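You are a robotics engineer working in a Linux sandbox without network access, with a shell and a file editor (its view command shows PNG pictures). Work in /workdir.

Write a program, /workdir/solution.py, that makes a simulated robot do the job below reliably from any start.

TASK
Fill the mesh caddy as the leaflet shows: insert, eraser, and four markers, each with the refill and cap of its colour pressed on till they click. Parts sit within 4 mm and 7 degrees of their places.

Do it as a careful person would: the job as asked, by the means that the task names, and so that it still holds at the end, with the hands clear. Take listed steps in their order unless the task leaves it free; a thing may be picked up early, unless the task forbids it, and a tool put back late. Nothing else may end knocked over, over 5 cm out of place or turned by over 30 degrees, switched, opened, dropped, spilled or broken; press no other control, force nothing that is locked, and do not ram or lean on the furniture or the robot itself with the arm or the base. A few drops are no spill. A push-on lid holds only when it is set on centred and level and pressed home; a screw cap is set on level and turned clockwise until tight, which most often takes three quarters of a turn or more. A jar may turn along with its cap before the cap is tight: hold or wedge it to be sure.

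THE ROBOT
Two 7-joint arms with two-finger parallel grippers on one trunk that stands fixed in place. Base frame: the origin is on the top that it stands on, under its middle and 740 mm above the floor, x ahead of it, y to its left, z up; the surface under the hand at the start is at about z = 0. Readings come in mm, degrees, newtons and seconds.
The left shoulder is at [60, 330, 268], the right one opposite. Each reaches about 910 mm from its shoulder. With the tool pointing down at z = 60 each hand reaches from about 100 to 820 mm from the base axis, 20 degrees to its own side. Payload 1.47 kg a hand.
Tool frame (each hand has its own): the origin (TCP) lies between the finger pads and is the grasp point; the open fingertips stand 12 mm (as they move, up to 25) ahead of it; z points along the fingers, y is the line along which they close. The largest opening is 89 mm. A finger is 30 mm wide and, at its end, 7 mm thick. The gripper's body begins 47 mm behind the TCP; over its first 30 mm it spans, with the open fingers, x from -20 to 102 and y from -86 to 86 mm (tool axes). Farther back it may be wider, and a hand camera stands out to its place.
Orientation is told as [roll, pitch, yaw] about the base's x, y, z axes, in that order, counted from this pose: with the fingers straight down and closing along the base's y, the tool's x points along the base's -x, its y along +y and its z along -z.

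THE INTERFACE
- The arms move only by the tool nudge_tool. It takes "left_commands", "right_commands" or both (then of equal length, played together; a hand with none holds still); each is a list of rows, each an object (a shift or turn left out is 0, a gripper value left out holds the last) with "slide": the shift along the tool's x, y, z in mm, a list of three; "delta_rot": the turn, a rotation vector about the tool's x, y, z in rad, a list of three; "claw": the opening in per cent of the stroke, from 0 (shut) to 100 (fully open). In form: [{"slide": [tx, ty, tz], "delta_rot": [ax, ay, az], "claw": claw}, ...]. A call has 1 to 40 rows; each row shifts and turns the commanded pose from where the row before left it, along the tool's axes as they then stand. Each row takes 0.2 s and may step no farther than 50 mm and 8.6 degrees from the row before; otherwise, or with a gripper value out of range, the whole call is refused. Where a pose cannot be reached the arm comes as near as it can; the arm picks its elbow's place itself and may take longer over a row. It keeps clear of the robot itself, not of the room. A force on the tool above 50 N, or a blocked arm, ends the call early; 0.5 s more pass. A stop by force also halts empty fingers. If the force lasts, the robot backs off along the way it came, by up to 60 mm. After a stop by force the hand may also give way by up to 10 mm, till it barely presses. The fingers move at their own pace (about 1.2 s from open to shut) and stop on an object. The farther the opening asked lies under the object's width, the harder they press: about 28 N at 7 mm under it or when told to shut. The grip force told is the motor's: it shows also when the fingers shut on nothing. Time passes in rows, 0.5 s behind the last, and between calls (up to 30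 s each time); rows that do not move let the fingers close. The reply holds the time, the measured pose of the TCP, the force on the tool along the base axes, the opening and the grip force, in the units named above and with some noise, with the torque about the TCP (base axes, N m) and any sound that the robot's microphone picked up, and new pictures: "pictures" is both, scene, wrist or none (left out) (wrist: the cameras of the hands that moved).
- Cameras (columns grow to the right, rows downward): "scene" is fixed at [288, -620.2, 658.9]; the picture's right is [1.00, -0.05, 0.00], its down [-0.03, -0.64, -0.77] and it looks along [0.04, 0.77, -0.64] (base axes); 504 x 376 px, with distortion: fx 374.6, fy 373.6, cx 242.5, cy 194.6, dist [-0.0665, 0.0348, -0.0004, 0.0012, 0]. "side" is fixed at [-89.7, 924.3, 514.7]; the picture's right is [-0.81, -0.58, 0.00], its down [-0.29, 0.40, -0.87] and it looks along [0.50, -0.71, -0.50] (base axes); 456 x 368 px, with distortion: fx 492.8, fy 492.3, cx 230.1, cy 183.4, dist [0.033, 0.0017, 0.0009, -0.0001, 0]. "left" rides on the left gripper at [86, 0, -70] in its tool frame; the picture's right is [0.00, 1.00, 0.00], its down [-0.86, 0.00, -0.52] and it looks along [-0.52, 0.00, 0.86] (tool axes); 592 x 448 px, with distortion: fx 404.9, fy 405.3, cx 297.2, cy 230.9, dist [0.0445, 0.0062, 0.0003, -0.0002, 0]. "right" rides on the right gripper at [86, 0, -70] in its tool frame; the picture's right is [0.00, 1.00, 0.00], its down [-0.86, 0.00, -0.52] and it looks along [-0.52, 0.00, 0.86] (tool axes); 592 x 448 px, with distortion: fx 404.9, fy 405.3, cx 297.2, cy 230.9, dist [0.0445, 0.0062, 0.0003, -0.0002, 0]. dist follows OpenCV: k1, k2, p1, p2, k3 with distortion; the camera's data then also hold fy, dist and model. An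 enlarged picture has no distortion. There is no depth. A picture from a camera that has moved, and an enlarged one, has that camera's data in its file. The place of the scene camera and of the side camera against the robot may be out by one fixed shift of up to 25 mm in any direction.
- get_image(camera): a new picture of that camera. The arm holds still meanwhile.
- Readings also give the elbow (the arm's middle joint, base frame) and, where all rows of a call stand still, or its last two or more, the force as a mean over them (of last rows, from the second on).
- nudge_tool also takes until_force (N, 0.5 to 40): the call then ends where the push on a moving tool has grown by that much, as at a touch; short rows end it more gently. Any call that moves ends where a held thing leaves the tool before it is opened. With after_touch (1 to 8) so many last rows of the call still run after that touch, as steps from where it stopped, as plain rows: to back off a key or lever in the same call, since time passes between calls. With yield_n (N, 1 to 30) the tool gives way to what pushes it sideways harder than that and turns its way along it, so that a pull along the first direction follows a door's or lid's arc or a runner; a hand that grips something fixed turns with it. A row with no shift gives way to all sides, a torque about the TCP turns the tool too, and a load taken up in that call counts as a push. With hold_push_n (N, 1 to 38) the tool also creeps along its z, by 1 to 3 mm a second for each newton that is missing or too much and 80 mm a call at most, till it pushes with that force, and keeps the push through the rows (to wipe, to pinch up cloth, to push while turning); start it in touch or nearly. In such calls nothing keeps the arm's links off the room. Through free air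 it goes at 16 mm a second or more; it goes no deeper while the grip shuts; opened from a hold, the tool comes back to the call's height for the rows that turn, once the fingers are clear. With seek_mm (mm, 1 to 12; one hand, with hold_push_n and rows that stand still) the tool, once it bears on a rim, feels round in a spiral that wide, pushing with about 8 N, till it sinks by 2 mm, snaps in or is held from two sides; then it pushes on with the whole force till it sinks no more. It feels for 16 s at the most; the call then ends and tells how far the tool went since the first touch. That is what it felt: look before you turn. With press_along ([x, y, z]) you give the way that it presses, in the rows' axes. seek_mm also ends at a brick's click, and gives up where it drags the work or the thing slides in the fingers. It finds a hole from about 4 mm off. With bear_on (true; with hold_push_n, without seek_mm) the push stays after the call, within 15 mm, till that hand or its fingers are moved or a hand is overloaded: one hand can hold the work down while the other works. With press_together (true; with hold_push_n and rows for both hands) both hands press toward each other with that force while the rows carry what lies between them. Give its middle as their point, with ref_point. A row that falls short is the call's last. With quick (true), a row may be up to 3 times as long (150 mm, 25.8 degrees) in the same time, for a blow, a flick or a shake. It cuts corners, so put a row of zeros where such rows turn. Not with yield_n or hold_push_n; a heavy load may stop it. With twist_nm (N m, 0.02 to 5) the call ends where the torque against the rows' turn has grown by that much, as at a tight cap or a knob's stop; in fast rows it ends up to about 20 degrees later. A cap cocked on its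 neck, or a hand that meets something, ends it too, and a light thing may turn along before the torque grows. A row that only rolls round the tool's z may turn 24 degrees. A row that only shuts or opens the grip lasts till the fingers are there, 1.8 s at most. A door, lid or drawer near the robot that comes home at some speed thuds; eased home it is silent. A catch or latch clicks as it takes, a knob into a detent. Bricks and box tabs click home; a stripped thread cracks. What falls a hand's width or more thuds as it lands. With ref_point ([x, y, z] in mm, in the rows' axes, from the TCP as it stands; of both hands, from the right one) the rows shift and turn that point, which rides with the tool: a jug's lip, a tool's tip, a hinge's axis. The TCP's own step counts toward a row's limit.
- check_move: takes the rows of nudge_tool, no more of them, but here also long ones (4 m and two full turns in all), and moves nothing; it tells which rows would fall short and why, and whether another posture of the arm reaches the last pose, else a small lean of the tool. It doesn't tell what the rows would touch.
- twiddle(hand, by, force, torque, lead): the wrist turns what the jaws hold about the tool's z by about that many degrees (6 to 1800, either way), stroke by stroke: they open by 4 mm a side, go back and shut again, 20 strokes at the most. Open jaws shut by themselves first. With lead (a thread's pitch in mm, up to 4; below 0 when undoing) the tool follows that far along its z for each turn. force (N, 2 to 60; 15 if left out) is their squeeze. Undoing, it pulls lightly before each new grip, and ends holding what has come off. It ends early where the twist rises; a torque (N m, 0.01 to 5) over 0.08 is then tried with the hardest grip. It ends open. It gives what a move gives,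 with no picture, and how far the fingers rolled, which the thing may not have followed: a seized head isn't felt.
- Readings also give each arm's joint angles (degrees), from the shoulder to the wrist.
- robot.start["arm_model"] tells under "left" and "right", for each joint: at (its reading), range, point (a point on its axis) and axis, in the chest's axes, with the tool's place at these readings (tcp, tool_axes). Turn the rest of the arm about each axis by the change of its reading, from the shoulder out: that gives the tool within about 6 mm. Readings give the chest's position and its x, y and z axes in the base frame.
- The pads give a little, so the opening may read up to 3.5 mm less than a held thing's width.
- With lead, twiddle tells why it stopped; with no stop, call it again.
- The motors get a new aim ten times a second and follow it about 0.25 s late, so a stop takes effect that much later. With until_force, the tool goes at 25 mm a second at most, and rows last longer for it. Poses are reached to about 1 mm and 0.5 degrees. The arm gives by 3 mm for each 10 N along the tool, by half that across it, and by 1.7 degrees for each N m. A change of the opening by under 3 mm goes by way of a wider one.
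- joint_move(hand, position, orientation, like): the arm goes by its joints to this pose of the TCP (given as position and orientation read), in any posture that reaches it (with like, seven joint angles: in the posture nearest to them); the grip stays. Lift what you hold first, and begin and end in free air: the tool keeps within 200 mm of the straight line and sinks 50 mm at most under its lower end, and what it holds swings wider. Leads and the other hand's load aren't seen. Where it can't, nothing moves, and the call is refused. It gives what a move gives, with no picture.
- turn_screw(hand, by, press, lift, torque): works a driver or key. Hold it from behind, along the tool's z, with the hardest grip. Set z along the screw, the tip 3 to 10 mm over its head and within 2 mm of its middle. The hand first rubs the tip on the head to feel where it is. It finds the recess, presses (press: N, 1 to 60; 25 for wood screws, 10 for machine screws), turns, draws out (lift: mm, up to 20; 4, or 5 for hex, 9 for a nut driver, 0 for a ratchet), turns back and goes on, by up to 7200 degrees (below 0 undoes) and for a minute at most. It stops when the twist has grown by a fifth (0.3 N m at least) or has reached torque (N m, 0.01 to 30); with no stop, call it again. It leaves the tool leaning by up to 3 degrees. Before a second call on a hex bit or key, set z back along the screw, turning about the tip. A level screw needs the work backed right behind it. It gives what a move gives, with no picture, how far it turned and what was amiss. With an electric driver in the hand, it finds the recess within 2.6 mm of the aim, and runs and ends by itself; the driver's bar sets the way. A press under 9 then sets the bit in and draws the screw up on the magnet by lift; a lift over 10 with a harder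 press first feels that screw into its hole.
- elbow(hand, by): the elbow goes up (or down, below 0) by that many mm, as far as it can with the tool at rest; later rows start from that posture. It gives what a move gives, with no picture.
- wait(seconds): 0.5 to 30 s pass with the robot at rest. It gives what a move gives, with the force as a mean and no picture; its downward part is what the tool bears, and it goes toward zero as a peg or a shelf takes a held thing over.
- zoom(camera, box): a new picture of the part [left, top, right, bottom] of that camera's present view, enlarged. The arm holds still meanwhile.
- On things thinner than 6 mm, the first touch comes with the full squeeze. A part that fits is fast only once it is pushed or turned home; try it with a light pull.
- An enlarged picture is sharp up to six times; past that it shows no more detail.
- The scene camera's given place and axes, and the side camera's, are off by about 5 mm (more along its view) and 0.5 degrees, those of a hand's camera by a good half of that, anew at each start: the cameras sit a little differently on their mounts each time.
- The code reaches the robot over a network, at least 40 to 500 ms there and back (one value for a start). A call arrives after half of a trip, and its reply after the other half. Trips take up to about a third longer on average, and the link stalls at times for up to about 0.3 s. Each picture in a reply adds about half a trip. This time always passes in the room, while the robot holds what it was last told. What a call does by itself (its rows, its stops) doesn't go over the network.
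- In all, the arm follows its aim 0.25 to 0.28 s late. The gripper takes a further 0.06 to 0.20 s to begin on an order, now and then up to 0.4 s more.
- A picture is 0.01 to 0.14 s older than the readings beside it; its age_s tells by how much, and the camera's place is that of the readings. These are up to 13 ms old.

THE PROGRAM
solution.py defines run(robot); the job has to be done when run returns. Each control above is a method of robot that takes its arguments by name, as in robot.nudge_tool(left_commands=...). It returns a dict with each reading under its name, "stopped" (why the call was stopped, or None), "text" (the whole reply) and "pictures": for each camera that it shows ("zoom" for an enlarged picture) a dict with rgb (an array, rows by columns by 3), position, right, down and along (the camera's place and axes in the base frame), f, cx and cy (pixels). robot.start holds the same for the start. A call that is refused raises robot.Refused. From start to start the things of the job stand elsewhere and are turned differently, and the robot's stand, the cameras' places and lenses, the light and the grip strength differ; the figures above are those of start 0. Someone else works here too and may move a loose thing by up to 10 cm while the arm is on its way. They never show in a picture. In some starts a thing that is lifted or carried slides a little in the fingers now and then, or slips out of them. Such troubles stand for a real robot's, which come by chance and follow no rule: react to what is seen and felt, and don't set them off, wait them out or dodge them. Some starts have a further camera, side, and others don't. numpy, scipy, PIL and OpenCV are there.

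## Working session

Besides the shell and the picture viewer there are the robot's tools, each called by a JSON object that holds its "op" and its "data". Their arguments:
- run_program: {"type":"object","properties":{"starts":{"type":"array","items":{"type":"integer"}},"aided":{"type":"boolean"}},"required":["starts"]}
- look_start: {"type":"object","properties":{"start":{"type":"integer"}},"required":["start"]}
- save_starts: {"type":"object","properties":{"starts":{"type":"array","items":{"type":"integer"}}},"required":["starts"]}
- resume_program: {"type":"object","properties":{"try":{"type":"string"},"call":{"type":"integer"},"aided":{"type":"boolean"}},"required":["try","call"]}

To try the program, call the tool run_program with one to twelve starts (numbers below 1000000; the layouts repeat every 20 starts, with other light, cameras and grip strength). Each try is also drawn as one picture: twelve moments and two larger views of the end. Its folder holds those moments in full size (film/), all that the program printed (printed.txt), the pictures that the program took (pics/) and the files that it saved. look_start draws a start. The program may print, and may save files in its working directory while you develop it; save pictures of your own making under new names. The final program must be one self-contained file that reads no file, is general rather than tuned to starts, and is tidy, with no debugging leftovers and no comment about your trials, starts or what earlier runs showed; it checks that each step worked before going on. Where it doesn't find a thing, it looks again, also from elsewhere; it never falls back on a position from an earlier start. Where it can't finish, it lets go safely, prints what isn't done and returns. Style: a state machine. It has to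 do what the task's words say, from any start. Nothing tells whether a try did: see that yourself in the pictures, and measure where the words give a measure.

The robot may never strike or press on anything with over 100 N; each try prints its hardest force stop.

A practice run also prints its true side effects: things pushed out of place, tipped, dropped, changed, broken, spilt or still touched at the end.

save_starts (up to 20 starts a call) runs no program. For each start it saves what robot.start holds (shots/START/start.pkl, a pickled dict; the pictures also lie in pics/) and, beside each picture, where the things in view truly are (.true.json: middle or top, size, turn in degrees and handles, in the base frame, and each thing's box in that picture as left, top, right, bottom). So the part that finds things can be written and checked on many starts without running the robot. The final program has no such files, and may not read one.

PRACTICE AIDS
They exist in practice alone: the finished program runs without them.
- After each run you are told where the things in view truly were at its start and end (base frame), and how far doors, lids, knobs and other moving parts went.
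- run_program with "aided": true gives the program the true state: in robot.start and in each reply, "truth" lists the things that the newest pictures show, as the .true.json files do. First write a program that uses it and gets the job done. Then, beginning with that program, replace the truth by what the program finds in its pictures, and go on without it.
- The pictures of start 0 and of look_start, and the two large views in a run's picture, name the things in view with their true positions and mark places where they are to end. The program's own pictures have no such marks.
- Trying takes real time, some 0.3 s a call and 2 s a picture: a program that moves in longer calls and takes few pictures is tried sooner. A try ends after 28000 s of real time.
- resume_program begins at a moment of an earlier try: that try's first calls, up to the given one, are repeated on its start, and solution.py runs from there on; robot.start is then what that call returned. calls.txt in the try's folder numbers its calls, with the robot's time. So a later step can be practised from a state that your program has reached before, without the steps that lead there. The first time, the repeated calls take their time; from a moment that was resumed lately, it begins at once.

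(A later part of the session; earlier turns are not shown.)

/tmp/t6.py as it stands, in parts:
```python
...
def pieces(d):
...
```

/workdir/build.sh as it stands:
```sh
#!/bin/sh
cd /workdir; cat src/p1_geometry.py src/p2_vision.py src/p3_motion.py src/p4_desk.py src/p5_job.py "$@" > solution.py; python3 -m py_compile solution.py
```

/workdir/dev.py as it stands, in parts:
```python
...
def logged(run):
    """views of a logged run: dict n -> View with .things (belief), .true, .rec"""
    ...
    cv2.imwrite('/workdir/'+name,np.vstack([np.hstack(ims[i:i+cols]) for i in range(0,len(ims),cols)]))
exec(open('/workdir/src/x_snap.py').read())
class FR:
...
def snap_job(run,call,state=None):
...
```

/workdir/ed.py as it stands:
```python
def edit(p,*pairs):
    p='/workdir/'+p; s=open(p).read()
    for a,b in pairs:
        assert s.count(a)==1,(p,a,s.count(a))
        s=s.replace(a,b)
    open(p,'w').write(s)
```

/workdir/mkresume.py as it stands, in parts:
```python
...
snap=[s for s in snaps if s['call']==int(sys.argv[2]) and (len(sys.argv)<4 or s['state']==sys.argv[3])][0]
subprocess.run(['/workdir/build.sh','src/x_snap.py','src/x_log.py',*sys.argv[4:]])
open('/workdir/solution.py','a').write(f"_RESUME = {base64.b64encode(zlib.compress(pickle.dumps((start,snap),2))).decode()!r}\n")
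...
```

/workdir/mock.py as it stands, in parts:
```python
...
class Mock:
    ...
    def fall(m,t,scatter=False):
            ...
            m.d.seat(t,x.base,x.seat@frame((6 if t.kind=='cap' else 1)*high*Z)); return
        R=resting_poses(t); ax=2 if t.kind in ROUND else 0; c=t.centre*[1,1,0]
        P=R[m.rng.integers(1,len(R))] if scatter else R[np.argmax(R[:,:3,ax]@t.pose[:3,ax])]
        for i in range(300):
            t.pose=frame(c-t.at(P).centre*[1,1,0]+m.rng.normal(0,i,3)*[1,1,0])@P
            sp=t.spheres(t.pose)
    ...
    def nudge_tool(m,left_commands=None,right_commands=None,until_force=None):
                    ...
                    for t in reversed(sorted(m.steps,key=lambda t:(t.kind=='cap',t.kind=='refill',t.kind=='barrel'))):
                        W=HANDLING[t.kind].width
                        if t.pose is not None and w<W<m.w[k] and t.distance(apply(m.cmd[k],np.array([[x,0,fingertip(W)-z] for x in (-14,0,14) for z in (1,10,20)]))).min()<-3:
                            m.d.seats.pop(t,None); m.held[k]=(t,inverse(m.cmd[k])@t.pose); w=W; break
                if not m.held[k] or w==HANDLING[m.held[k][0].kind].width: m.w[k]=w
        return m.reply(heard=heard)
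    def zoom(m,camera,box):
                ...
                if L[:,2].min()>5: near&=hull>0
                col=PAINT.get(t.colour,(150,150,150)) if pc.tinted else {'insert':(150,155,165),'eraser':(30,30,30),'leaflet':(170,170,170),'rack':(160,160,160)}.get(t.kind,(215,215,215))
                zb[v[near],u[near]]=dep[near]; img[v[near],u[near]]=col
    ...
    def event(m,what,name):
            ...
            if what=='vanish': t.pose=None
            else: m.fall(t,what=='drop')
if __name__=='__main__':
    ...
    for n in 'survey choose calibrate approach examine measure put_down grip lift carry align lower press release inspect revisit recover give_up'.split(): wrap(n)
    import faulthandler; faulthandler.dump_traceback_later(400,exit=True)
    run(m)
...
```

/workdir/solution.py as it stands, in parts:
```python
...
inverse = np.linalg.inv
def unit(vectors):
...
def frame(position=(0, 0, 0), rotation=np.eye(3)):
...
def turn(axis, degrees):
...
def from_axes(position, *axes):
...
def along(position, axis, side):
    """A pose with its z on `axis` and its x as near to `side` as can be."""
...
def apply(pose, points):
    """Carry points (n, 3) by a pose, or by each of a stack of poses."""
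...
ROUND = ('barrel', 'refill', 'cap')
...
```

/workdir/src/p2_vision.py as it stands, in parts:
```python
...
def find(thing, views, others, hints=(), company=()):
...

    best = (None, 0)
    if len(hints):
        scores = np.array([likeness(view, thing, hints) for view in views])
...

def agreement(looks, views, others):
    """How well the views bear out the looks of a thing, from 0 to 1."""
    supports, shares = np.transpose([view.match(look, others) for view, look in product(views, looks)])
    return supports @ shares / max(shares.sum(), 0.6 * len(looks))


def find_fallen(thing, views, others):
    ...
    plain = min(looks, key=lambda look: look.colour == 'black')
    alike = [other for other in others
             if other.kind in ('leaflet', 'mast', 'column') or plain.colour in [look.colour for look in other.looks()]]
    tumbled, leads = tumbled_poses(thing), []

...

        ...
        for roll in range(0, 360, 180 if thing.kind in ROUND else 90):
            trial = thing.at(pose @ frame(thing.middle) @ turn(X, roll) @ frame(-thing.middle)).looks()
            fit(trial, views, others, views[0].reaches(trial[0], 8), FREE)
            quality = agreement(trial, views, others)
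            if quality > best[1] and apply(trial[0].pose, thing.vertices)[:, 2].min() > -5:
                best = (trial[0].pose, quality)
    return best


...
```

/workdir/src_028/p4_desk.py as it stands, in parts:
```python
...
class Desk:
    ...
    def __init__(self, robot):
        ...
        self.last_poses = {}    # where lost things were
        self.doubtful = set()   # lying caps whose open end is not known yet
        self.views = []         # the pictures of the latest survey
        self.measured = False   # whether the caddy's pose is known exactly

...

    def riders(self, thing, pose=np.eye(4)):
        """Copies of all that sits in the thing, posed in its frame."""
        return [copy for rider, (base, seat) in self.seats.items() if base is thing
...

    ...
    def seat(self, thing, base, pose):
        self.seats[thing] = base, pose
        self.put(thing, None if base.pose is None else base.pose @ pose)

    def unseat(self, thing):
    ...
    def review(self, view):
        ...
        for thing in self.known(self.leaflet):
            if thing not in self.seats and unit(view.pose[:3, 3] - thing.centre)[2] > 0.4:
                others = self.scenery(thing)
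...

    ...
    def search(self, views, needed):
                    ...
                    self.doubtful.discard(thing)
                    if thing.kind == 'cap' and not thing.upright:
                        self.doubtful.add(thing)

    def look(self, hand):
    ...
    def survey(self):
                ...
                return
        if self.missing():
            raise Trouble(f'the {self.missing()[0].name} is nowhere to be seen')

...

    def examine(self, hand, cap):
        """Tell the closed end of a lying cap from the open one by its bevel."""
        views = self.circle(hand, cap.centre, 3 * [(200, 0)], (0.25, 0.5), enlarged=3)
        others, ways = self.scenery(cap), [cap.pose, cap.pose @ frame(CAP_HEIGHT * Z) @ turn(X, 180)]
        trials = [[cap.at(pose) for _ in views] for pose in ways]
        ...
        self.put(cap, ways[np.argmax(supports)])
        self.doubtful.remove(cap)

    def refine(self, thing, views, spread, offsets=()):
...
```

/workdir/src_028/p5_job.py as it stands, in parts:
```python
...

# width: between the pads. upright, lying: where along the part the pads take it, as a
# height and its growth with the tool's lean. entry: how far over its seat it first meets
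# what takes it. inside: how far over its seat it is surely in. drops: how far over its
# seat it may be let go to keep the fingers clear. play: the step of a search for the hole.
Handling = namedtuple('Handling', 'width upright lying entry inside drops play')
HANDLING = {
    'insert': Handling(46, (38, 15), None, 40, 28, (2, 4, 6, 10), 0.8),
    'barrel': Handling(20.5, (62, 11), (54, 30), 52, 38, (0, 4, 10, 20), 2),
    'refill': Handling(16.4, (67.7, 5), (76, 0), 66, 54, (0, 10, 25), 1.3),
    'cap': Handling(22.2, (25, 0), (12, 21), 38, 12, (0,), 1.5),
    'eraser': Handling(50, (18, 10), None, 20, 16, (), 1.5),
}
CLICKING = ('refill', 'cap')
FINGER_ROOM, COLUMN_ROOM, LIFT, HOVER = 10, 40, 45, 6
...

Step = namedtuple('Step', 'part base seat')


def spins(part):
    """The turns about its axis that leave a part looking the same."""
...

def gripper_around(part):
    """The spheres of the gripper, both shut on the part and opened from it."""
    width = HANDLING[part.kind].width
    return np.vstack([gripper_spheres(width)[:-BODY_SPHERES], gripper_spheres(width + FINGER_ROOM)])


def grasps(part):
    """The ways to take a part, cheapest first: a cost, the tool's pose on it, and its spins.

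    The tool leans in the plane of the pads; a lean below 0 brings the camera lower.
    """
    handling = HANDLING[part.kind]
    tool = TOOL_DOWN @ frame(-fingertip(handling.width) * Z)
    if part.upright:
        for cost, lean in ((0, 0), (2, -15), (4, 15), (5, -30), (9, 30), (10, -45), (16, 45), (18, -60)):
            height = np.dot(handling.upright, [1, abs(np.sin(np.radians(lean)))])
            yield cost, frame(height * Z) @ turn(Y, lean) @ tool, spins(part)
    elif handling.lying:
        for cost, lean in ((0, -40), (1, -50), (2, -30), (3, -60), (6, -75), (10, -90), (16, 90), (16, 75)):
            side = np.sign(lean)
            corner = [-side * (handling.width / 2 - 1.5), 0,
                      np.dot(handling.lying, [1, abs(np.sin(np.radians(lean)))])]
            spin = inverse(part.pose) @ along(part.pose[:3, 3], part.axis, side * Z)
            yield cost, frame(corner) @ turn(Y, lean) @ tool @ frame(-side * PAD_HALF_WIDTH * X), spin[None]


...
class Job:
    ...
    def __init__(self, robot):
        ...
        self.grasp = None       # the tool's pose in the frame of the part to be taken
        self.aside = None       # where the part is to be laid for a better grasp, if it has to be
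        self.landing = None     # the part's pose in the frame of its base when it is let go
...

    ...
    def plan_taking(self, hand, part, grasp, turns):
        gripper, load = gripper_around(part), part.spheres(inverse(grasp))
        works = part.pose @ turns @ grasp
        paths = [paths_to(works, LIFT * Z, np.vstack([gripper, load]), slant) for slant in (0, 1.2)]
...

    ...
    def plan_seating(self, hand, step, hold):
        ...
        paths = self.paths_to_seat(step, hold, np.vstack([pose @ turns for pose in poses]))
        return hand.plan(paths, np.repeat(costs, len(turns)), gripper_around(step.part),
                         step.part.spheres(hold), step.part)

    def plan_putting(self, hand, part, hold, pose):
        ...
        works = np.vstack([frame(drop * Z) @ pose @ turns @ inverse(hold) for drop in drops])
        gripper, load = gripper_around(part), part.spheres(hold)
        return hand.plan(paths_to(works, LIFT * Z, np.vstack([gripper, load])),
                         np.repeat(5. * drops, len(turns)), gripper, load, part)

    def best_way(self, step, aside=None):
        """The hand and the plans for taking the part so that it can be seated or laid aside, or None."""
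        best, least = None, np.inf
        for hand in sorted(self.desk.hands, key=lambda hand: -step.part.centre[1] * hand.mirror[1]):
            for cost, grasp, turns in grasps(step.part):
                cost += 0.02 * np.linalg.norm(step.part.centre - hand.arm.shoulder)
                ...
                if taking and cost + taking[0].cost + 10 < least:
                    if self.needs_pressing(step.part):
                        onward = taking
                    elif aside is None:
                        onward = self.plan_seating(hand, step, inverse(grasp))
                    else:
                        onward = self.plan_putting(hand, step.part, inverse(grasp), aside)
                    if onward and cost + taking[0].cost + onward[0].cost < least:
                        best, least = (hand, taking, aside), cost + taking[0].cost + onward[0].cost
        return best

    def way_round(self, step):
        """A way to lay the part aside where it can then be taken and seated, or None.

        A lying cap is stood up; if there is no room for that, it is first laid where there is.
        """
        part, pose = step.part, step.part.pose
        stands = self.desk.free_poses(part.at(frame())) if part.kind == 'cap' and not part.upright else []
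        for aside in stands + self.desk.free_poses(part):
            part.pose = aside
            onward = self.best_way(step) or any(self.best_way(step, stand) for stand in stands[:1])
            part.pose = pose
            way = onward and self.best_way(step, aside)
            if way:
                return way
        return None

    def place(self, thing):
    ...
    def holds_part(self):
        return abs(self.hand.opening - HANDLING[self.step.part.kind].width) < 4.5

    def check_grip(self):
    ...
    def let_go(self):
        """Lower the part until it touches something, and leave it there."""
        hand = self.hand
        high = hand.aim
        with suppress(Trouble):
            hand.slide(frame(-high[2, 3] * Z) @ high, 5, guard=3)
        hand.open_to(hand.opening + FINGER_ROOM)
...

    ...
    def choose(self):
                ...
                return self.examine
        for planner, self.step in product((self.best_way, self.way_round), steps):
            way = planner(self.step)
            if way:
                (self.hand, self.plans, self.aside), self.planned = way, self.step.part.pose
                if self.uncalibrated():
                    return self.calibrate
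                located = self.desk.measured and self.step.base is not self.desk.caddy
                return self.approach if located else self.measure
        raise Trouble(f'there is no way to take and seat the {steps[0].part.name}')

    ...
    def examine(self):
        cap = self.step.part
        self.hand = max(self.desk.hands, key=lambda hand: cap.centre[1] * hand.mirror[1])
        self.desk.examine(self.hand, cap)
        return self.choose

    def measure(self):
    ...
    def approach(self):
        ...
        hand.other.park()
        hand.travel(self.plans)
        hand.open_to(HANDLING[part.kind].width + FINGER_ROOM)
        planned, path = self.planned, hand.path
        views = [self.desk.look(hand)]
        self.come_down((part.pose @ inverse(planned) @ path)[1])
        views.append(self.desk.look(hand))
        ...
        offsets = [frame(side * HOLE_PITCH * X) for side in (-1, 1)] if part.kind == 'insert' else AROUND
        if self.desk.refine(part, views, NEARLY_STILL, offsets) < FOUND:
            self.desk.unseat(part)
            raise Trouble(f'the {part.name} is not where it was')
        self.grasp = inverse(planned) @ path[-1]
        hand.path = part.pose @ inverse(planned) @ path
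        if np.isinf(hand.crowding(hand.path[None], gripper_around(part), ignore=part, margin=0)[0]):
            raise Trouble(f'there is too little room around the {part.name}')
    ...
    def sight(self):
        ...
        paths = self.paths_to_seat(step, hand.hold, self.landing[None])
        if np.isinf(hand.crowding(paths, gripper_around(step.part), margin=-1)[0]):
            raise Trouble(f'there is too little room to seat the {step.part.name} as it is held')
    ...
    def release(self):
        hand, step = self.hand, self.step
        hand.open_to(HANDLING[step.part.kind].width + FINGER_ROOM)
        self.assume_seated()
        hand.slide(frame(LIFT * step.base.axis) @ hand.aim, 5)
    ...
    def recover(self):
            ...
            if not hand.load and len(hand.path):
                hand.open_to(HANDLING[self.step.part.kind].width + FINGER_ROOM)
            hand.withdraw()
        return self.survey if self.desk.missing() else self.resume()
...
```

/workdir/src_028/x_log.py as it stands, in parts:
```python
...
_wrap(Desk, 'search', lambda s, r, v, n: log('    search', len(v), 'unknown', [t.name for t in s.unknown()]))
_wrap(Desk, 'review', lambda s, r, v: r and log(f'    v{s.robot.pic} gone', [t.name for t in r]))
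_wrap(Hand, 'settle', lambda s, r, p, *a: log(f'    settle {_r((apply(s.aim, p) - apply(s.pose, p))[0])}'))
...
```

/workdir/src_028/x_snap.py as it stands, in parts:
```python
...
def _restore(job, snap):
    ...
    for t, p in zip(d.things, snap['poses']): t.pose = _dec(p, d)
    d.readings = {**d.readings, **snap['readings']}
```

View /workdir/v/a.png

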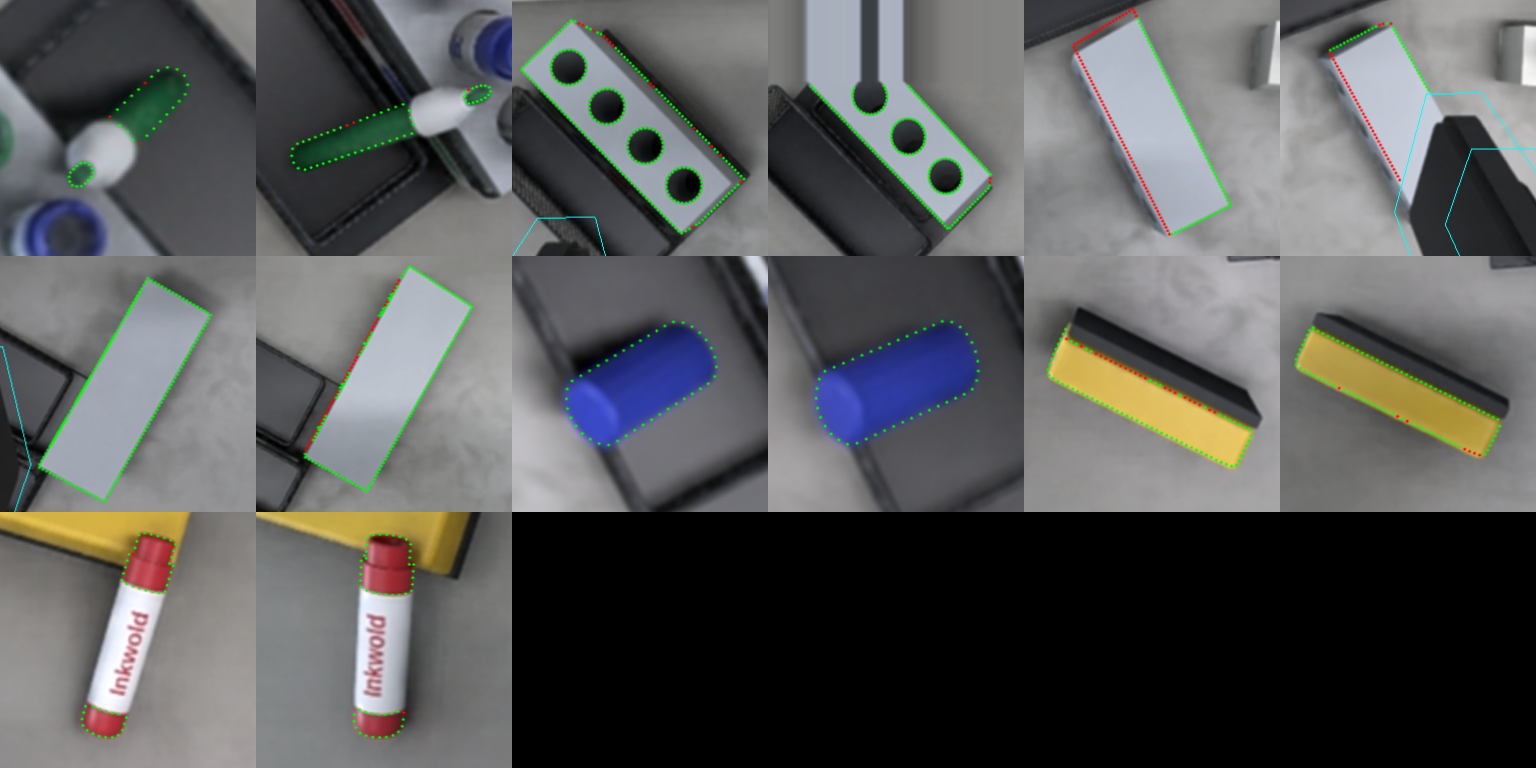

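```bash
cd /workdir && python3 - <<'E'
from ed import edit
edit('src/p2_vision.py',
('''            trial = thing.at(pose @ frame(thing.middle) @ turn(X, roll) @ frame(-thing.middle)).looks()
            fit(trial, views, others, views[0].reaches(trial[0], 8), FREE)
            quality = agreement(trial, views, others)
            if quality > best[1] and apply(trial[0].pose, thing.vertices)[:, 2].min() > -5:
                best = (trial[0].pose, quality)
    return best
''','''            trial = thing.at(pose @ frame(thing.middle) @ turn(X, roll) @ frame(-thing.middle))
            # The insert has no upside down: its holes go right through.
            if thing.kind != 'insert' or trial.axis[2] > -0.5:
                tries.append(fit_looks(trial, views, others, FREE))
    return max(tries, key=lambda result: result[1])
'''),
('''    best = (None, 0)
    for _, poses in sorted(leads''','''    tries = [(None, 0)]
    for _, poses in sorted(leads'''),
('''def agreement(looks, views, others):
    """How well the views bear out the looks of a thing, from 0 to 1."""
    supports, shares = np.transpose([view.match(look, others) for view, look in product(views, looks)])
    return supports @ shares / max(shares.sum(), 0.6 * len(looks))
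''','''def fit_looks(thing, views, others, spread):
    """Fit a thing by all its colours; return its pose and how well the views bear that out."""
    looks = thing.at(thing.pose).looks()
    fit(looks, views, others, views[0].reaches(thing, 8), spread)
    supports, shares = np.transpose([view.match(look, others) for view, look in product(views, looks)])
    sunk = apply(looks[0].pose, thing.vertices)[:, 2].min() < -5
    return looks[0].pose, 0 if sunk else supports @ shares / max(shares.sum(), 0.6 * len(looks))
'''))
edit('src/p4_desk.py',
('''        self.doubtful = set()   # lying caps whose open end is not known yet
''','''        self.strays = set()     # parts that have fallen and may lie in any way
        self.doubtful = set()   # strays and lying caps that have not had a close look yet
'''),
('''    def riders(self, thing, pose=np.eye(4)):
''','''    def open_scenery(self, thing):
        """Like scenery, for a part that may lie in the caddy and show through its mesh."""
        plate = Thing('caddy', 'black', self.caddy.pose, self.caddy.pieces[:1])
        return [plate if other is self.caddy else other for other in self.scenery(thing)]

    def riders(self, thing, pose=np.eye(4)):
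'''),
('''        self.seats[thing] = base, pose
        self.put(''','''        self.seats[thing] = base, pose
        self.strays.discard(thing)
        self.put('''),
('''            if thing not in self.seats and unit(''','''            if thing not in (*self.seats, *self.strays) and unit('''),
('''                    if thing.kind == 'cap' and not thing.upright:
                        self.doubtful.add(thing)
''','''                    if thing in self.strays or (thing.kind == 'cap' and not thing.upright):
                        self.doubtful.add(thing)

    def search_fallen(self):
        """Look for the missing parts in every pose; what they hide may be found after them."""
        views = [view for view in self.views if view.hand.calibrated]
        for part in self.missing():
            if part is not self.caddy:
                pose, quality = find_fallen(part, views, self.open_scenery(part))
                if quality > LOST:
                    self.put(part, pose)
                    self.strays.add(part)
                    self.doubtful.add(part)
                    self.search(self.views, FOUND)
'''),
('''        if self.missing():
            raise Trouble(f'the {self.missing''','''        self.search_fallen()
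        if self.missing():
            raise Trouble(f'the {self.missing'''),
('''    def examine(self, hand, cap):
        """Tell the closed end of a lying cap from the open one by its bevel."""
        views = self.circle(hand, cap.centre, 3 * [(200, 0)], (0.25, 0.5), enlarged=3)
        others, ways = self.scenery(cap), [''','''    def locate(self, hand, part):
        """See exactly how a stray lies; it is a stray no more if it rests on the desk as usual."""
        views = self.circle(hand, part.centre, 4 * [(270, 0)], (0.4, 0.8), enlarged=1.25)
        others = self.open_scenery(part)
        pose, quality = find_fallen(part, views, others)
        rest, rest_quality = find(part, views, self.scenery(part))
        if rest_quality > FOUND and fit_looks(part.at(rest), views, others, ON_DESK)[1] > quality - 0.1:
            self.strays.remove(part)
            pose = rest
        elif quality < FOUND:
            self.put(part, None)
            raise Trouble(f'the {part.name} is not where it was')
        self.put(part, pose)

    def tell_ends(self, hand, cap):
        """Tell the closed end of a lying cap from the open one by its bevel."""
        views = self.circle(hand, cap.centre, 3 * [(200, 0)], (0.25, 0.5), enlarged=3)
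        others, ways = self.open_scenery(cap), ['''),
('''        self.doubtful.remove(cap)
''',''))
edit('src/p5_job.py',
('''# width: between the pads. upright, lying: where along the part the pads take it, as a
# height and its growth with the tool's lean. entry: how far over its seat it first meets
# what takes it. inside: how far over its seat it is surely in. drops: how far over its
# seat it may be let go to keep the fingers clear. play: the step of a search for the hole.
Handling = namedtuple('Handling', 'width upright lying entry inside drops play')
HANDLING = {
    'insert': Handling(46, (38, 15), None, 40, 28, (2, 4, 6, 10), 0.8),
    'barrel': Handling(20.5, (62, 11), (54, 30), 52, 38, (0, 4, 10, 20), 2),
    'refill': Handling(16.4, (67.7, 5), (76, 0), 66, 54, (0, 10, 25), 1.3),
    'cap': Handling(22.2, (25, 0), (12, 21), 38, 12, (0,), 1.5),
    'eraser': Handling(50, (18, 10), None, 20, 16, (), 1.5),
}
''','''# upright, lying: where along the part the pads take it, as a height and its growth with
# the tool's lean. entry: how far over its seat it first meets what takes it. inside: how
# far over its seat it is surely in. drops: how far over its seat it may be let go to keep
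# the fingers clear. play: the step of a search for the hole.
Handling = namedtuple('Handling', 'upright lying entry inside drops play')
HANDLING = {
    'insert': Handling((38, 15), None, 40, 28, (2, 4, 6, 10), 0.8),
    'barrel': Handling((62, 11), (54, 30), 52, 38, (0, 4, 10, 20), 2),
    'refill': Handling((67.7, 5), (76, 0), 66, 54, (0, 10, 25), 1.3),
    'cap': Handling((25, 0), (12, 21), 38, 12, (0,), 1.5),
    'eraser': Handling((18, 10), None, 20, 16, (), 1.5),
}
'''),
('''def gripper_around(part):
    """The spheres of the gripper, both shut on the part and opened from it."""
    width = HANDLING[part.kind].width
    return np.vstack([gripper_spheres(width)[:-BODY_SPHERES], gripper_spheres(width + FINGER_ROOM)])
''','''def span(part, hold):
    """How wide a part is between the pads; `hold` is its pose in the tool frame."""
    return part.size[2 if abs(hold[1, 2]) > 0.7 else 1]


def gripper_around(width):
    """The spheres of the gripper, both shut on a part of that width and opened from it."""
    return np.vstack([gripper_spheres(width)[:-BODY_SPHERES], gripper_spheres(width + FINGER_ROOM)])


def top_grasp(width, tips, lean):
    """The tool's pose with the fingertips at a point; a lean below 0 brings the camera lower."""
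    return frame(tips) @ turn(Y, lean) @ TOOL_DOWN @ frame(-fingertip(width) * Z)


def side_grasp(part, height, depth, lean, rolls=(0,)):
    """The tool's pose on a lying part with a corner of the pads `depth` under its axis, and its spins."""
    side = np.sign(lean)
    on_top = inverse(part.pose) @ along(part.pose[:3, 3], part.axis, side * Z)
    return (top_grasp(part.size[1], [-side * depth, 0, height], lean) @ frame(-side * PAD_HALF_WIDTH * X),
            np.array([on_top @ turn(Z, roll) for roll in rolls]))
'''),
('''    """The ways to take a part, cheapest first: a cost, the tool's pose on it, and its spins.

    The tool leans in the plane of the pads; a lean below 0 brings the camera lower.
    """
    handling = HANDLING[part.kind]
    tool = TOOL_DOWN @ frame(-fingertip(handling.width) * Z)
''','''    """The ways to take a part, cheapest first: a cost, the tool's pose on it, and its spins."""
    handling, width = HANDLING[part.kind], part.size[1]
'''),
('''            yield cost, frame(height * Z) @ turn(Y, lean) @ tool, spins(part)
''','''            yield cost, top_grasp(width, height * Z, lean), spins(part)
'''),
('''            side = np.sign(lean)
            corner = [-side * (handling.width / 2 - 1.5), 0,
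                      np.dot(handling.lying, [1, abs(np.sin(np.radians(lean)))])]
            spin = inverse(part.pose) @ along(part.pose[:3, 3], part.axis, side * Z)
            yield cost, frame(corner) @ turn(Y, lean) @ tool @ frame(-side * PAD_HALF_WIDTH * X), spin[None]
''','''            height = np.dot(handling.lying, [1, abs(np.sin(np.radians(lean)))])
            yield cost, *side_grasp(part, height, width / 2 - 1.5, lean)


def spare_grasps(part):
    """Further ways to take a part; they do for laying it aside, not for seating it."""
    if part.kind not in ROUND:
        for up, across in product((X, -X, Y, -Y, Z, -Z), (Y, -Y, Z, -Z)):
            if part.pose[2, :3] @ up > 0.5 and up @ across == 0:
                axes = np.array([np.cross(across, up), across, up])
                length, width, height = np.abs(axes) @ part.size
                for lean, end in ((0, 0), (-20, 0), (20, 0), (0, -1), (0, 1), (-45, -1), (45, 1)):
                    tips = [end * (length / 2 - 16), 0, height / 2 - 16]
                    yield 15, from_axes(part.middle, *axes) @ top_grasp(width, tips, lean), np.eye(4)[None]
    elif not part.upright:
        tilt, reach = np.degrees(np.arccos(part.axis[2])), max((p.radius, p.high) for p in part.pieces)[1]
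        for place, side, lean in product(np.linspace(-1, 1, 5), (-1, 1), (0, -25, 25)):
            height = np.interp(place, [-1, 1], [10, reach + 20])
            yield 15 + 8 * place ** 2, *side_grasp(part, height, part.size[1] / 6, side * (tilt + lean),
                                                   (0, -18, 18, -36, 36))


def stances(part):
    """The ways to set a part down: the one from which it is best taken, and those that lead to it."""
    lying = resting_poses(part)[1]
    ends = [frame(part.size[0] / 2 * Z) @ turn(Y, pitch) for pitch in (-90, 90)]
    handy, *others = {'cap': [frame(), lying], 'barrel': [lying], 'refill': [lying]}.get(part.kind, [frame(), *ends])
    return handy, [] if part.upright else others
'''),
('''        self.aside = None       # where''','''        self.width = 0          # how wide the part is between the pads
        self.aside = None       # where'''),
('''        gripper, load = gripper_around(part), part.spheres(inverse(grasp))
''','''        gripper, load = gripper_around(span(part, inverse(grasp))), part.spheres(inverse(grasp))
'''),
('''        return hand.plan(paths, np.repeat(costs, len(turns)), gripper_around(step.part),
''','''        return hand.plan(paths, np.repeat(costs, len(turns)), gripper_around(span(step.part, hold)),
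'''),
('''        gripper, load = gripper_around(part), part.spheres(hold)
''','''        gripper, load = gripper_around(span(part, hold)), part.spheres(hold)
'''),
('''    def best_way(self, step, aside=None):
        """The hand and the plans for taking the part so that it can be seated or laid aside, or None."""
        best, least = None, np.inf
        for hand in sorted(self.desk.hands, key=lambda hand: -step.part.centre[1] * hand.mirror[1]):
''','''    def hands_for(self, part):
        """The nearer hand first; no camera can be calibrated while the insert is astray."""
        hands = [hand for hand in self.desk.hands if hand.calibrated or not self.desk.strays]
        return sorted(hands, key=lambda hand: -part.centre[1] * hand.mirror[1])

    def best_way(self, step):
        """The best way to take the part so that it can be seated, or None."""
        best, least = None, np.inf
        for hand in self.hands_for(step.part):
'''),
('''                    if self.needs_pressing(step.part):
                        onward = taking
                    elif aside is None:
                        onward = self.plan_seating(hand, step, inverse(grasp))
                    else:
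                        onward = self.plan_putting(hand, step.part, inverse(grasp), aside)
                    if onward and cost + taking[0].cost + onward[0].cost < least:
                        best, least = (hand, taking, aside), cost + taking[0].cost + onward[0].cost
        return best

    def way_round(self, step):
        """A way to lay the part aside where it can then be taken and seated, or None.

        A lying cap is stood up; if there is no room for that, it is first laid where there is.
        """
        part, pose = step.part, step.part.pose
        stands = self.desk.free_poses(part.at(frame())) if part.kind == 'cap' and not part.upright else []
        for aside in stands + self.desk.free_poses(part):
            part.pose = aside
            onward = self.best_way(step) or any(self.best_way(step, stand) for stand in stands[:1])
            part.pose = pose
            way = onward and self.best_way(step, aside)
            if way:
                return way
        return None
''','''                    in_seat = self.needs_pressing(step.part)
                    onward = taking if in_seat else self.plan_seating(hand, step, inverse(grasp))
                    if onward and cost + taking[0].cost + onward[0].cost < least:
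                        best, least = Way(hand, taking, None), cost + taking[0].cost + onward[0].cost
        return best

    def ways_aside(self, part, asides):
        """The best way to take the part and set it down, for each of the poses that has one."""
        takings = [(cost + plans[0].cost, hand, inverse(grasp), plans)
                   for hand in self.hands_for(part) for cost, grasp, turns in (*grasps(part), *spare_grasps(part))
                   for plans in [self.plan_taking(hand, part, grasp, turns)] if plans]
        for aside in asides:
            best, least = None, np.inf
            for cost, hand, hold, plans in sorted(takings, key=lambda taking: taking[0]):
                putting = cost + 10 < least and self.plan_putting(hand, part, hold, aside)
                if putting and cost + putting[0].cost < least:
                    best, least = Way(hand, plans, aside), cost + putting[0].cost
            if best:
                yield best

    def way_round(self, step):
        """A way to set the part down where it can be taken and seated, or stood up for that; or None."""
        part, pose = step.part, step.part.pose
        handy, others = stances(part)
        goals = self.desk.free_poses(part.at(handy))
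        halfway = [aside for stance in others for aside in self.desk.free_poses(part.at(stance))]
        for way in self.ways_aside(part, goals + halfway):
            part.pose = way.aside
            onward = self.best_way(step) or (stances(part)[1] and any(self.ways_aside(part, goals)))
            part.pose = pose
            if onward:
                return way
        return None
'''),
('''Step = namedtuple('Step', 'part base seat')
''','''Step = namedtuple('Step', 'part base seat')
# The plans by which a hand takes a part, and where it is to be laid aside if it cannot be seated.
Way = namedtuple('Way', 'hand plans aside')
'''),
('''        return abs(self.hand.opening - HANDLING[self.step.part.kind].width) < 4.5
''','''        return -6 < self.hand.opening - self.width < 4.5
'''),
('''        for planner, self.step in product((self.best_way, self.way_round), steps):
            way = planner(self.step)
            if way:
                (self.hand, self.plans, self.aside), self.planned = way, self.step.part.pose
                if self.uncalibrated():
                    return self.calibrate
                located = self.desk.measured and self.step.base is not self.desk.caddy
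                return self.approach if located else self.measure
''','''        options = product((self.best_way, self.way_round), steps)
        for planner, self.step in sorted(options, key=lambda option: option[1].part not in self.desk.strays):
            way = planner(self.step)
            if way:
                (self.hand, self.plans, self.aside), self.planned = way, self.step.part.pose
                self.width = span(self.step.part, inverse(self.plans[0].path[-1]) @ self.planned)
                if self.uncalibrated():
                    return self.calibrate
                located = self.desk.measured and self.step.base is not self.desk.caddy
                return self.approach if located or self.aside is not None else self.measure
'''),
('''        cap = self.step.part
        self.hand = max(self.desk.hands, key=lambda hand: cap.centre[1] * hand.mirror[1])
        self.desk.examine(self.hand, cap)
        return self.choose
''','''        desk, part = self.desk, self.step.part
        self.hand = self.hands_for(part)[0]
        if part in desk.strays:
            desk.locate(self.hand, part)
        if part.kind == 'cap' and not part.upright:
            desk.tell_ends(self.hand, part)
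        desk.doubtful.remove(part)
        return self.choose
'''),
('''        hand.travel(self.plans)
        hand.open_to(HANDLING[part.kind].width + FINGER_ROOM)
''','''        hand.travel(self.plans)
        hand.open_to(self.width + FINGER_ROOM)
'''),
("        if self.desk.refine(part, views, NEARLY_STILL, offsets) < FOUND:\n","        if part not in self.desk.strays and self.desk.refine(part, views, NEARLY_STILL, offsets) < FOUND:\n"),
("hand.crowding(hand.path[None], gripper_around(part), ","hand.crowding(hand.path[None], gripper_around(self.width), "),
("hand.crowding(paths, gripper_around(step.part), margin=-1)","hand.crowding(paths, gripper_around(self.width), margin=-1)"),
("        hand.open_to(HANDLING[step.part.kind].width + FINGER_ROOM)\n        self.assume","        hand.open_to(self.width + FINGER_ROOM)\n        self.assume"),
('''            self.desk.unseat(part)
            raise Trouble(f'the {part.name} is not in the {step.base.name}')
''','''            self.desk.unseat(part)
            self.desk.strays.add(part)
            self.desk.measured = False
            raise Trouble(f'the {part.name} is not in the {step.base.name}')
'''),
('''        hand = self.hand
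        if hand:
            if hand.load and not''','''        hand = self.hand
        self.desk.doubtful |= self.desk.strays
        if hand:
            if hand.load and not'''),
("                hand.open_to(HANDLING[self.step.part.kind].width + FINGER_ROOM)\n","                hand.open_to(self.width + FINGER_ROOM)\n"),
('''        hand.open_to(HANDLING[part.kind].width + FINGER_ROOM)
        hand.load = None
        self.desk.put(part, spot)
''','''        hand.open_to(self.width + FINGER_ROOM)
        hand.load = None
        self.desk.put(part, spot)
        self.desk.doubtful |= self.desk.strays
'''))
E
grep -n "\.width" src/p5_job.py | grep HANDLING; ./build.sh && awk 'length>118' solution.py
cat > t22.py <<'E'
"""planner on the failed 027 end states, strays found by find_fallen; follows the hops"""
exec(open('/workdir/dev.py').read())
CASES={100:'green refill',101:'insert',103:None,107:'insert',109:None,112:'blue cap',117:'eraser',119:'red barrel'}
for s,name in CASES.items():
    if len(sys.argv)>1 and str(s) not in sys.argv: continue
    run_=f'027_start{s}'; V=logged(run_); L=open(f'runs/{run_}/log.txt').read().splitlines()
    c=int([l for l in L if ' give_up' in l][0].split()[0][1:]); job=snap_job(run_,c,'give_up'); d=job.desk
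    if name:
        i=max(i for i,l in enumerate(L) if ' survey' in l and l[0]=='#'); c0=int(L[i].split()[0][1:]); c1=[int(l.split()[0][1:]) for l in L[i+1:] if l[0]=='#'][0]
        d.views=[v for v in V.values() if c0<v.rec['call']<=c1]; part=next(t for t in d.things if t.name==name); part.pose=None
        d.search_fallen()
    steps=job.open_steps(); print(s,[x.part.name for x in steps],[t.name for t in d.strays])
    step=job.steps[part] if name else steps[0]; part=step.part
    for hop in range(4):
        t0=time.time(); way=job.best_way(step) or job.way_round(step)
        if not way: print('   no way',f'{time.time()-t0:.0f}s'); break
        T=way.plans[0].path[-1]
        print('  ',way.hand.side,f'cost {way.plans[0].cost:.0f} tool tilt {angle_between(T[:3,2],-Z):.0f} tips in part',(inverse(part.pose)@T@[0,0,24,1])[:3].round(),'aside',None if way.aside is None else (part.at(way.aside).centre.round(),way.aside[2,:3].round(1)),f'{time.time()-t0:.0f}s',flush=True)
        if way.aside is None: break
        part.pose=way.aside
E
OMP_NUM_THREADS=1 timeout 570 python3 t22.py
```

```text
             if other.kind in ('leaflet', 'mast', 'column') or plain.colour in [look.colour for look in other.looks()]]
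100 ['green refill', 'blue refill', 'red refill', 'black refill'] ['green refill']Traceback (most recent call last):
  File "/workdir/t22.py", line 15, in <module>
    t0=time.time(); way=job.best_way(step) or job.way_round(step)
                        ~~~~~~~~~~~~^^^^^^
  File "/workdir/src/p5_job.py", line 190, in best_way
    taking = cost + 20 < least and self.plan_taking(hand, step.part, grasp, turns)
                                   ~~~~~~~~~~~~~~~~^^^^^^^^^^^^^^^^^^^^^^^^^^^^^^^
  File "/workdir/src/p5_job.py", line 156, in plan_taking
    return hand.plan(np.vstack(paths), np.repeat([0., 3], len(works)), gripper,
           ~~~~~~~~~^^^^^^^^^^^^^^^^^^^^^^^^^^^^^^^^^^^^^^^^^^^^^^^^^^^^^^^^^^^
                     None if self.needs_pressing(part) else load, part)
                     ^^^^^^^^^^^^^^^^^^^^^^^^^^^^^^^^^^^^^^^^^^^^^^^^^^
  File "/workdir/src/p3_motion.py", line 215, in plan
    plans += self.postures_for(paths[batch], costs[batch], gripper, self.desk.obstacles(ignore))
             ~~~~~~~~~~~~~~~~~^^^^^^^^^^^^^^^^^^^^^^^^^^^^^^^^^^^^^^^^^^^^^^^^^^^^^^^^^^^^^^^^^^
  File "/workdir/src/p3_motion.py", line 244, in postures_for
    refusals = np.sum(np.abs(postures[:, None] - self.refused).max(-1) < 15, 1)
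                             ~~~~~~~~~~~~~~~~~~^~~~~~~~~~~~~~
ValueError: operands could not be broadcast together with shapes (20,1,7) (0,) 
```

```bash
cd /workdir && python3 - <<'E'
from ed import edit
edit('src/x_snap.py',("    d.readings = {**d.readings","    for h in d.hands: h.refused = h.refused.reshape(-1, 7)\n    d.readings = {**d.readings"))
E
OMP_NUM_THREADS=1 timeout 570 python3 t22.py
```

```text
100 ['green refill', 'blue refill', 'red refill', 'black refill'] ['green refill']
   left cost 18 tool tilt 2 tips in part [-6.  0. 67.] aside None 2s
101 ['insert'] ['insert']
   right cost 11 tool tilt 15 tips in part [-0.  0. 41.] aside None 0s
103 ['black barrel', 'blue barrel'] []
   left cost 24 tool tilt 30 tips in part [-4.  1. 92.] aside (array([260., 260.,  10.]), array([-1.,  0.,  0.])) 3s
   left cost 20 tool tilt 60 tips in part [-5.  0. 63.] aside None 2s
107 ['insert'] ['insert']
   right cost 29 tool tilt 6 tips in part [-59.   5.  26.] aside (array([ 400., -460.,   75.]), array([1., 0., 0.])) 2s
   right cost 20 tool tilt 45 tips in part [59.  0. 36.] aside (array([ 240., -460.,   26.]), array([0., 0., 1.])) 1s
   right cost 12 tool tilt 15 tips in part [-0.  0. 41.] aside None 0s
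109 ['green barrel'] []
   right cost 13 tool tilt 30 tips in part [-4.  1. 21.] aside (array([260., 280.,  10.]), array([-1.,  0.,  0.])) 3s
   left cost 26 tool tilt 50 tips in part [-4.  0. 65.] aside None 1s
112 ['blue cap', 'green cap'] ['blue cap']
   left cost 32 tool tilt 11 tips in part [ 4. -1. 18.] aside None 1s
117 ['eraser'] ['eraser']
   left cost 11 tool tilt 45 tips in part [-40. -10.  16.] aside (array([400., 280.,  55.]), array([1., 0., 0.])) 5s
   left cost 31 tool tilt 20 tips in part [38.  0. 16.] aside (array([240., 240.,  16.]), array([0., 0., 1.])) 3s
   left cost 14 tool tilt 15 tips in part [-0.  0. 19.] aside None 1s
119 ['red barrel'] ['red barrel']
   left cost 20 tool tilt 36 tips in part [-5.  0. 63.] aside None 1s
```

```bash
cd /workdir && python3 - <<'E'
from ed import edit
edit('mock.py',
("                        W=HANDLING[t.kind].width\n","                        W=t.pose is not None and span(t,inverse(m.cmd[k])@t.pose)\n"),
("or w==HANDLING[m.held[k][0].kind].width:","or w==span(*m.held[k]):"),
("        R=resting_poses(t); ax=","        if t.kind not in ROUND and not scatter and abs(t.pose[2,0])>.9: return\n        R=resting_poses(t); ax="),
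("        for i in range(300):\n","        if scatter=='tumble': P=frame(t.size[1]/2*Z)@turn(Z,30)@turn(X,90) if t.kind not in ROUND else frame(4*Z)@P@turn(Y,-25)\n        if not scatter and t.kind=='cap' and t.upright: P=frame()\n        for i in range(300):\n"),
("            else: m.fall(t,what=='drop')","            else: m.fall(t,what in ('drop','tumble') and what)"),
("{'insert':(150,155,165),","{'insert':(150,155,170),"))
edit('src/p2_vision.py',
('''    alike = [other for other in others
             if other.kind in ('leaflet', 'mast', 'column') or plain.colour in [look.colour for look in other.looks()]]
''','''    alike = [other for other in others if other.kind in ('leaflet', 'mast', 'column')
             or plain.colour in [look.colour for look in other.looks()]]
'''))
edit('src/x_log.py',
("_wrap(Desk, 'review',","_wrap(Desk, 'locate', lambda s, r, h, p: log(f'    v{s.robot.pic} located {p.name} stray={p in s.strays} {_r(p.centre, 0)} up={_r(p.pose[2, :3], 2)} {_err(p)}'))\n_ff = find_fallen\ndef find_fallen(t, v, o):\n    p, q = _ff(t, v, o); log(f'    find_fallen {t.name} views={len(v)} q={q:.2f}', p is not None and (_r(t.at(p).centre, 0), _err(t.at(p)))); return p, q\n_wrap(Desk, 'review',"))
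E
cat > src/x_drop.py <<'E'


# ---- dev drop injection (never in the final file)
_DROPS = {}; _DROP_KINDS = ('barrel', 'refill', 'cap')
_swing = Hand.swing
def _drop_swing(s, pose, posture):
    if not _DROPS:
        g = _DROPS['rng'] = np.random.default_rng(int(s.desk.robot.start['pictures']['scene']['rgb'].sum()) % 100003)
        for k in _DROP_KINDS: _DROPS[f'{COLOURS[g.integers(4)]} {k}'] = 1
        _DROPS['eraser'] = 1
        _DROPS['insert'] = 1
    if s.load and _DROPS.pop(s.load.name, None):
        f = _DROPS['rng'].uniform(0.6, 1); mid = s.posture + f * (posture - s.posture)
        with suppress(s.desk.robot.Refused): _swing(s, s.arm.forward(mid[None])[0][0], mid)
        log(f'    DROP {s.load.name} f={f:.2f} at {_r(s.load.at(s.pose @ s.hold).centre, 0)}')
        s.open_to(s.opening + 8); s.open_to(0)
        raise Trouble('injected drop')
    _swing(s, pose, posture)
Hand.swing = _drop_swing
E
sed -i 's/dump_traceback_later(400/dump_traceback_later(550/' mock.py
export OMP_NUM_THREADS=1; timeout 560 python3 mock.py 3 carry:insert:tumble carry:red-barrel:tumble carry:blue-refill:drop carry:green-cap:tumble carry:eraser:tumble 2>&1 | tail -50
```

```text
   survey  0s
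   measure insert 18s
 EVENT ['carry', 'insert', 'tumble'] insert
Setback: the insert is not in the fingers.
   revisit insert 21s
Setback: the insert is not in the caddy.
   survey insert 22s
   put_down insert 61s
/workdir/src/p5_job.py:532: UserWarning: Gimbal lock detected. Setting third angle to zero since it is not possible to uniquely determine all angles.
  hand.travel(plans)
/workdir/src/p4_desk.py:46: UserWarning: Gimbal lock detected. Setting third angle to zero since it is not possible to uniquely determine all angles.
  self.readings = getattr(self.robot, control)(**arguments)
/workdir/src/p3_motion.py:328: UserWarning: Gimbal lock detected. Setting third angle to zero since it is not possible to uniquely determine all angles.
  return len(rows) <= 1 or 'would fall short' not in self.desk.robot.check_move(
   put_down insert 69s
   measure insert 80s
 EVENT ['carry', 'red barrel', 'tumble'] red barrel
Setback: the red barrel is not in the fingers.
   revisit red barrel 91s
Setback: the red barrel is not in the insert.
   survey red barrel 93s
   measure red barrel 123s
 EVENT ['carry', 'blue refill', 'drop'] blue refill
Setback: the blue refill is not in the fingers.
   revisit blue refill 154s
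Setback: the blue refill is not in the blue barrel.
   survey blue refill 155s
   measure blue refill 163s
Setback: the blue refill is not home in the blue barrel.
 EVENT ['carry', 'green cap', 'tumble'] green cap
Setback: the green cap is not in the fingers.
   revisit green cap 194s
Setback: the green cap is not in the green barrel.
   survey green cap 195s
   measure green cap 203s
   measure eraser 229s
 EVENT ['carry', 'eraser', 'tumble'] eraser
Setback: the eraser is not in the fingers.
   revisit eraser 233s
Setback: the eraser is not in the caddy.
   survey eraser 234s
   put_down eraser 271s
   put_down eraser 280s
   measure eraser 286s
The caddy is filled.
['3', 'carry:insert:tumble', 'carry:red-barrel:tumble', 'carry:blue-refill:drop', 'carry:green-cap:tumble', 'carry:eraser:tumble'] 294s 989 calls; not seated: []
```

```bash
cd /workdir
./build.sh src/x_snap.py src/x_log.py src/x_drop.py && wc -l solution.py && tail -22 solution.py | head -8 && cat rep.py
```

```text
2107 solution.py
    pickle.dump(_views, open('views.pkl', 'wb'))
    start = {k: r.start[k] for k in ('arm_model', 'chest position', 'chest axes')}; start['shapes'] = {k: v['rgb'].shape for k, v in r.start['pictures'].items()}
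    pickle.dump((start, _snaps, _moves), open('snaps.pkl', 'wb'))


# ---- dev drop injection (never in the final file)
_DROPS = {}; _DROP_KINDS = ('barrel', 'refill', 'cap')
_swing = Hand.swing
"""rep.py RUN: one short block per start"""
import sys,glob,re
for d in sorted(glob.glob(f'/workdir/runs/{sys.argv[1]}_start*'),key=lambda p:int(p.split('start')[-1])):
    try: L=open(d+'/log.txt').read().splitlines()
    except OSError: continue
    states=[l for l in L if l.startswith('#')]
    print('==',d.split('/')[-1],states[-1][:40],'refused',sum('REFUSED' in l for l in L),'odd',sum('ODD' in l for l in L),'misses',sum(' lower ' in l and 'misses=0' not in l for l in L))
    last=''
    for l in L:
        if l.startswith('#'): last=' '.join(l.split()[:1]+l.split()[3:7])
        elif 'TROUBLE' in l or 'Error' in l or 'held thing left' in l or ('heard=' in l and 'heard=None' not in l and 'heard=snap' not in l): print('  ',last,'|',l.strip()[:130])
```

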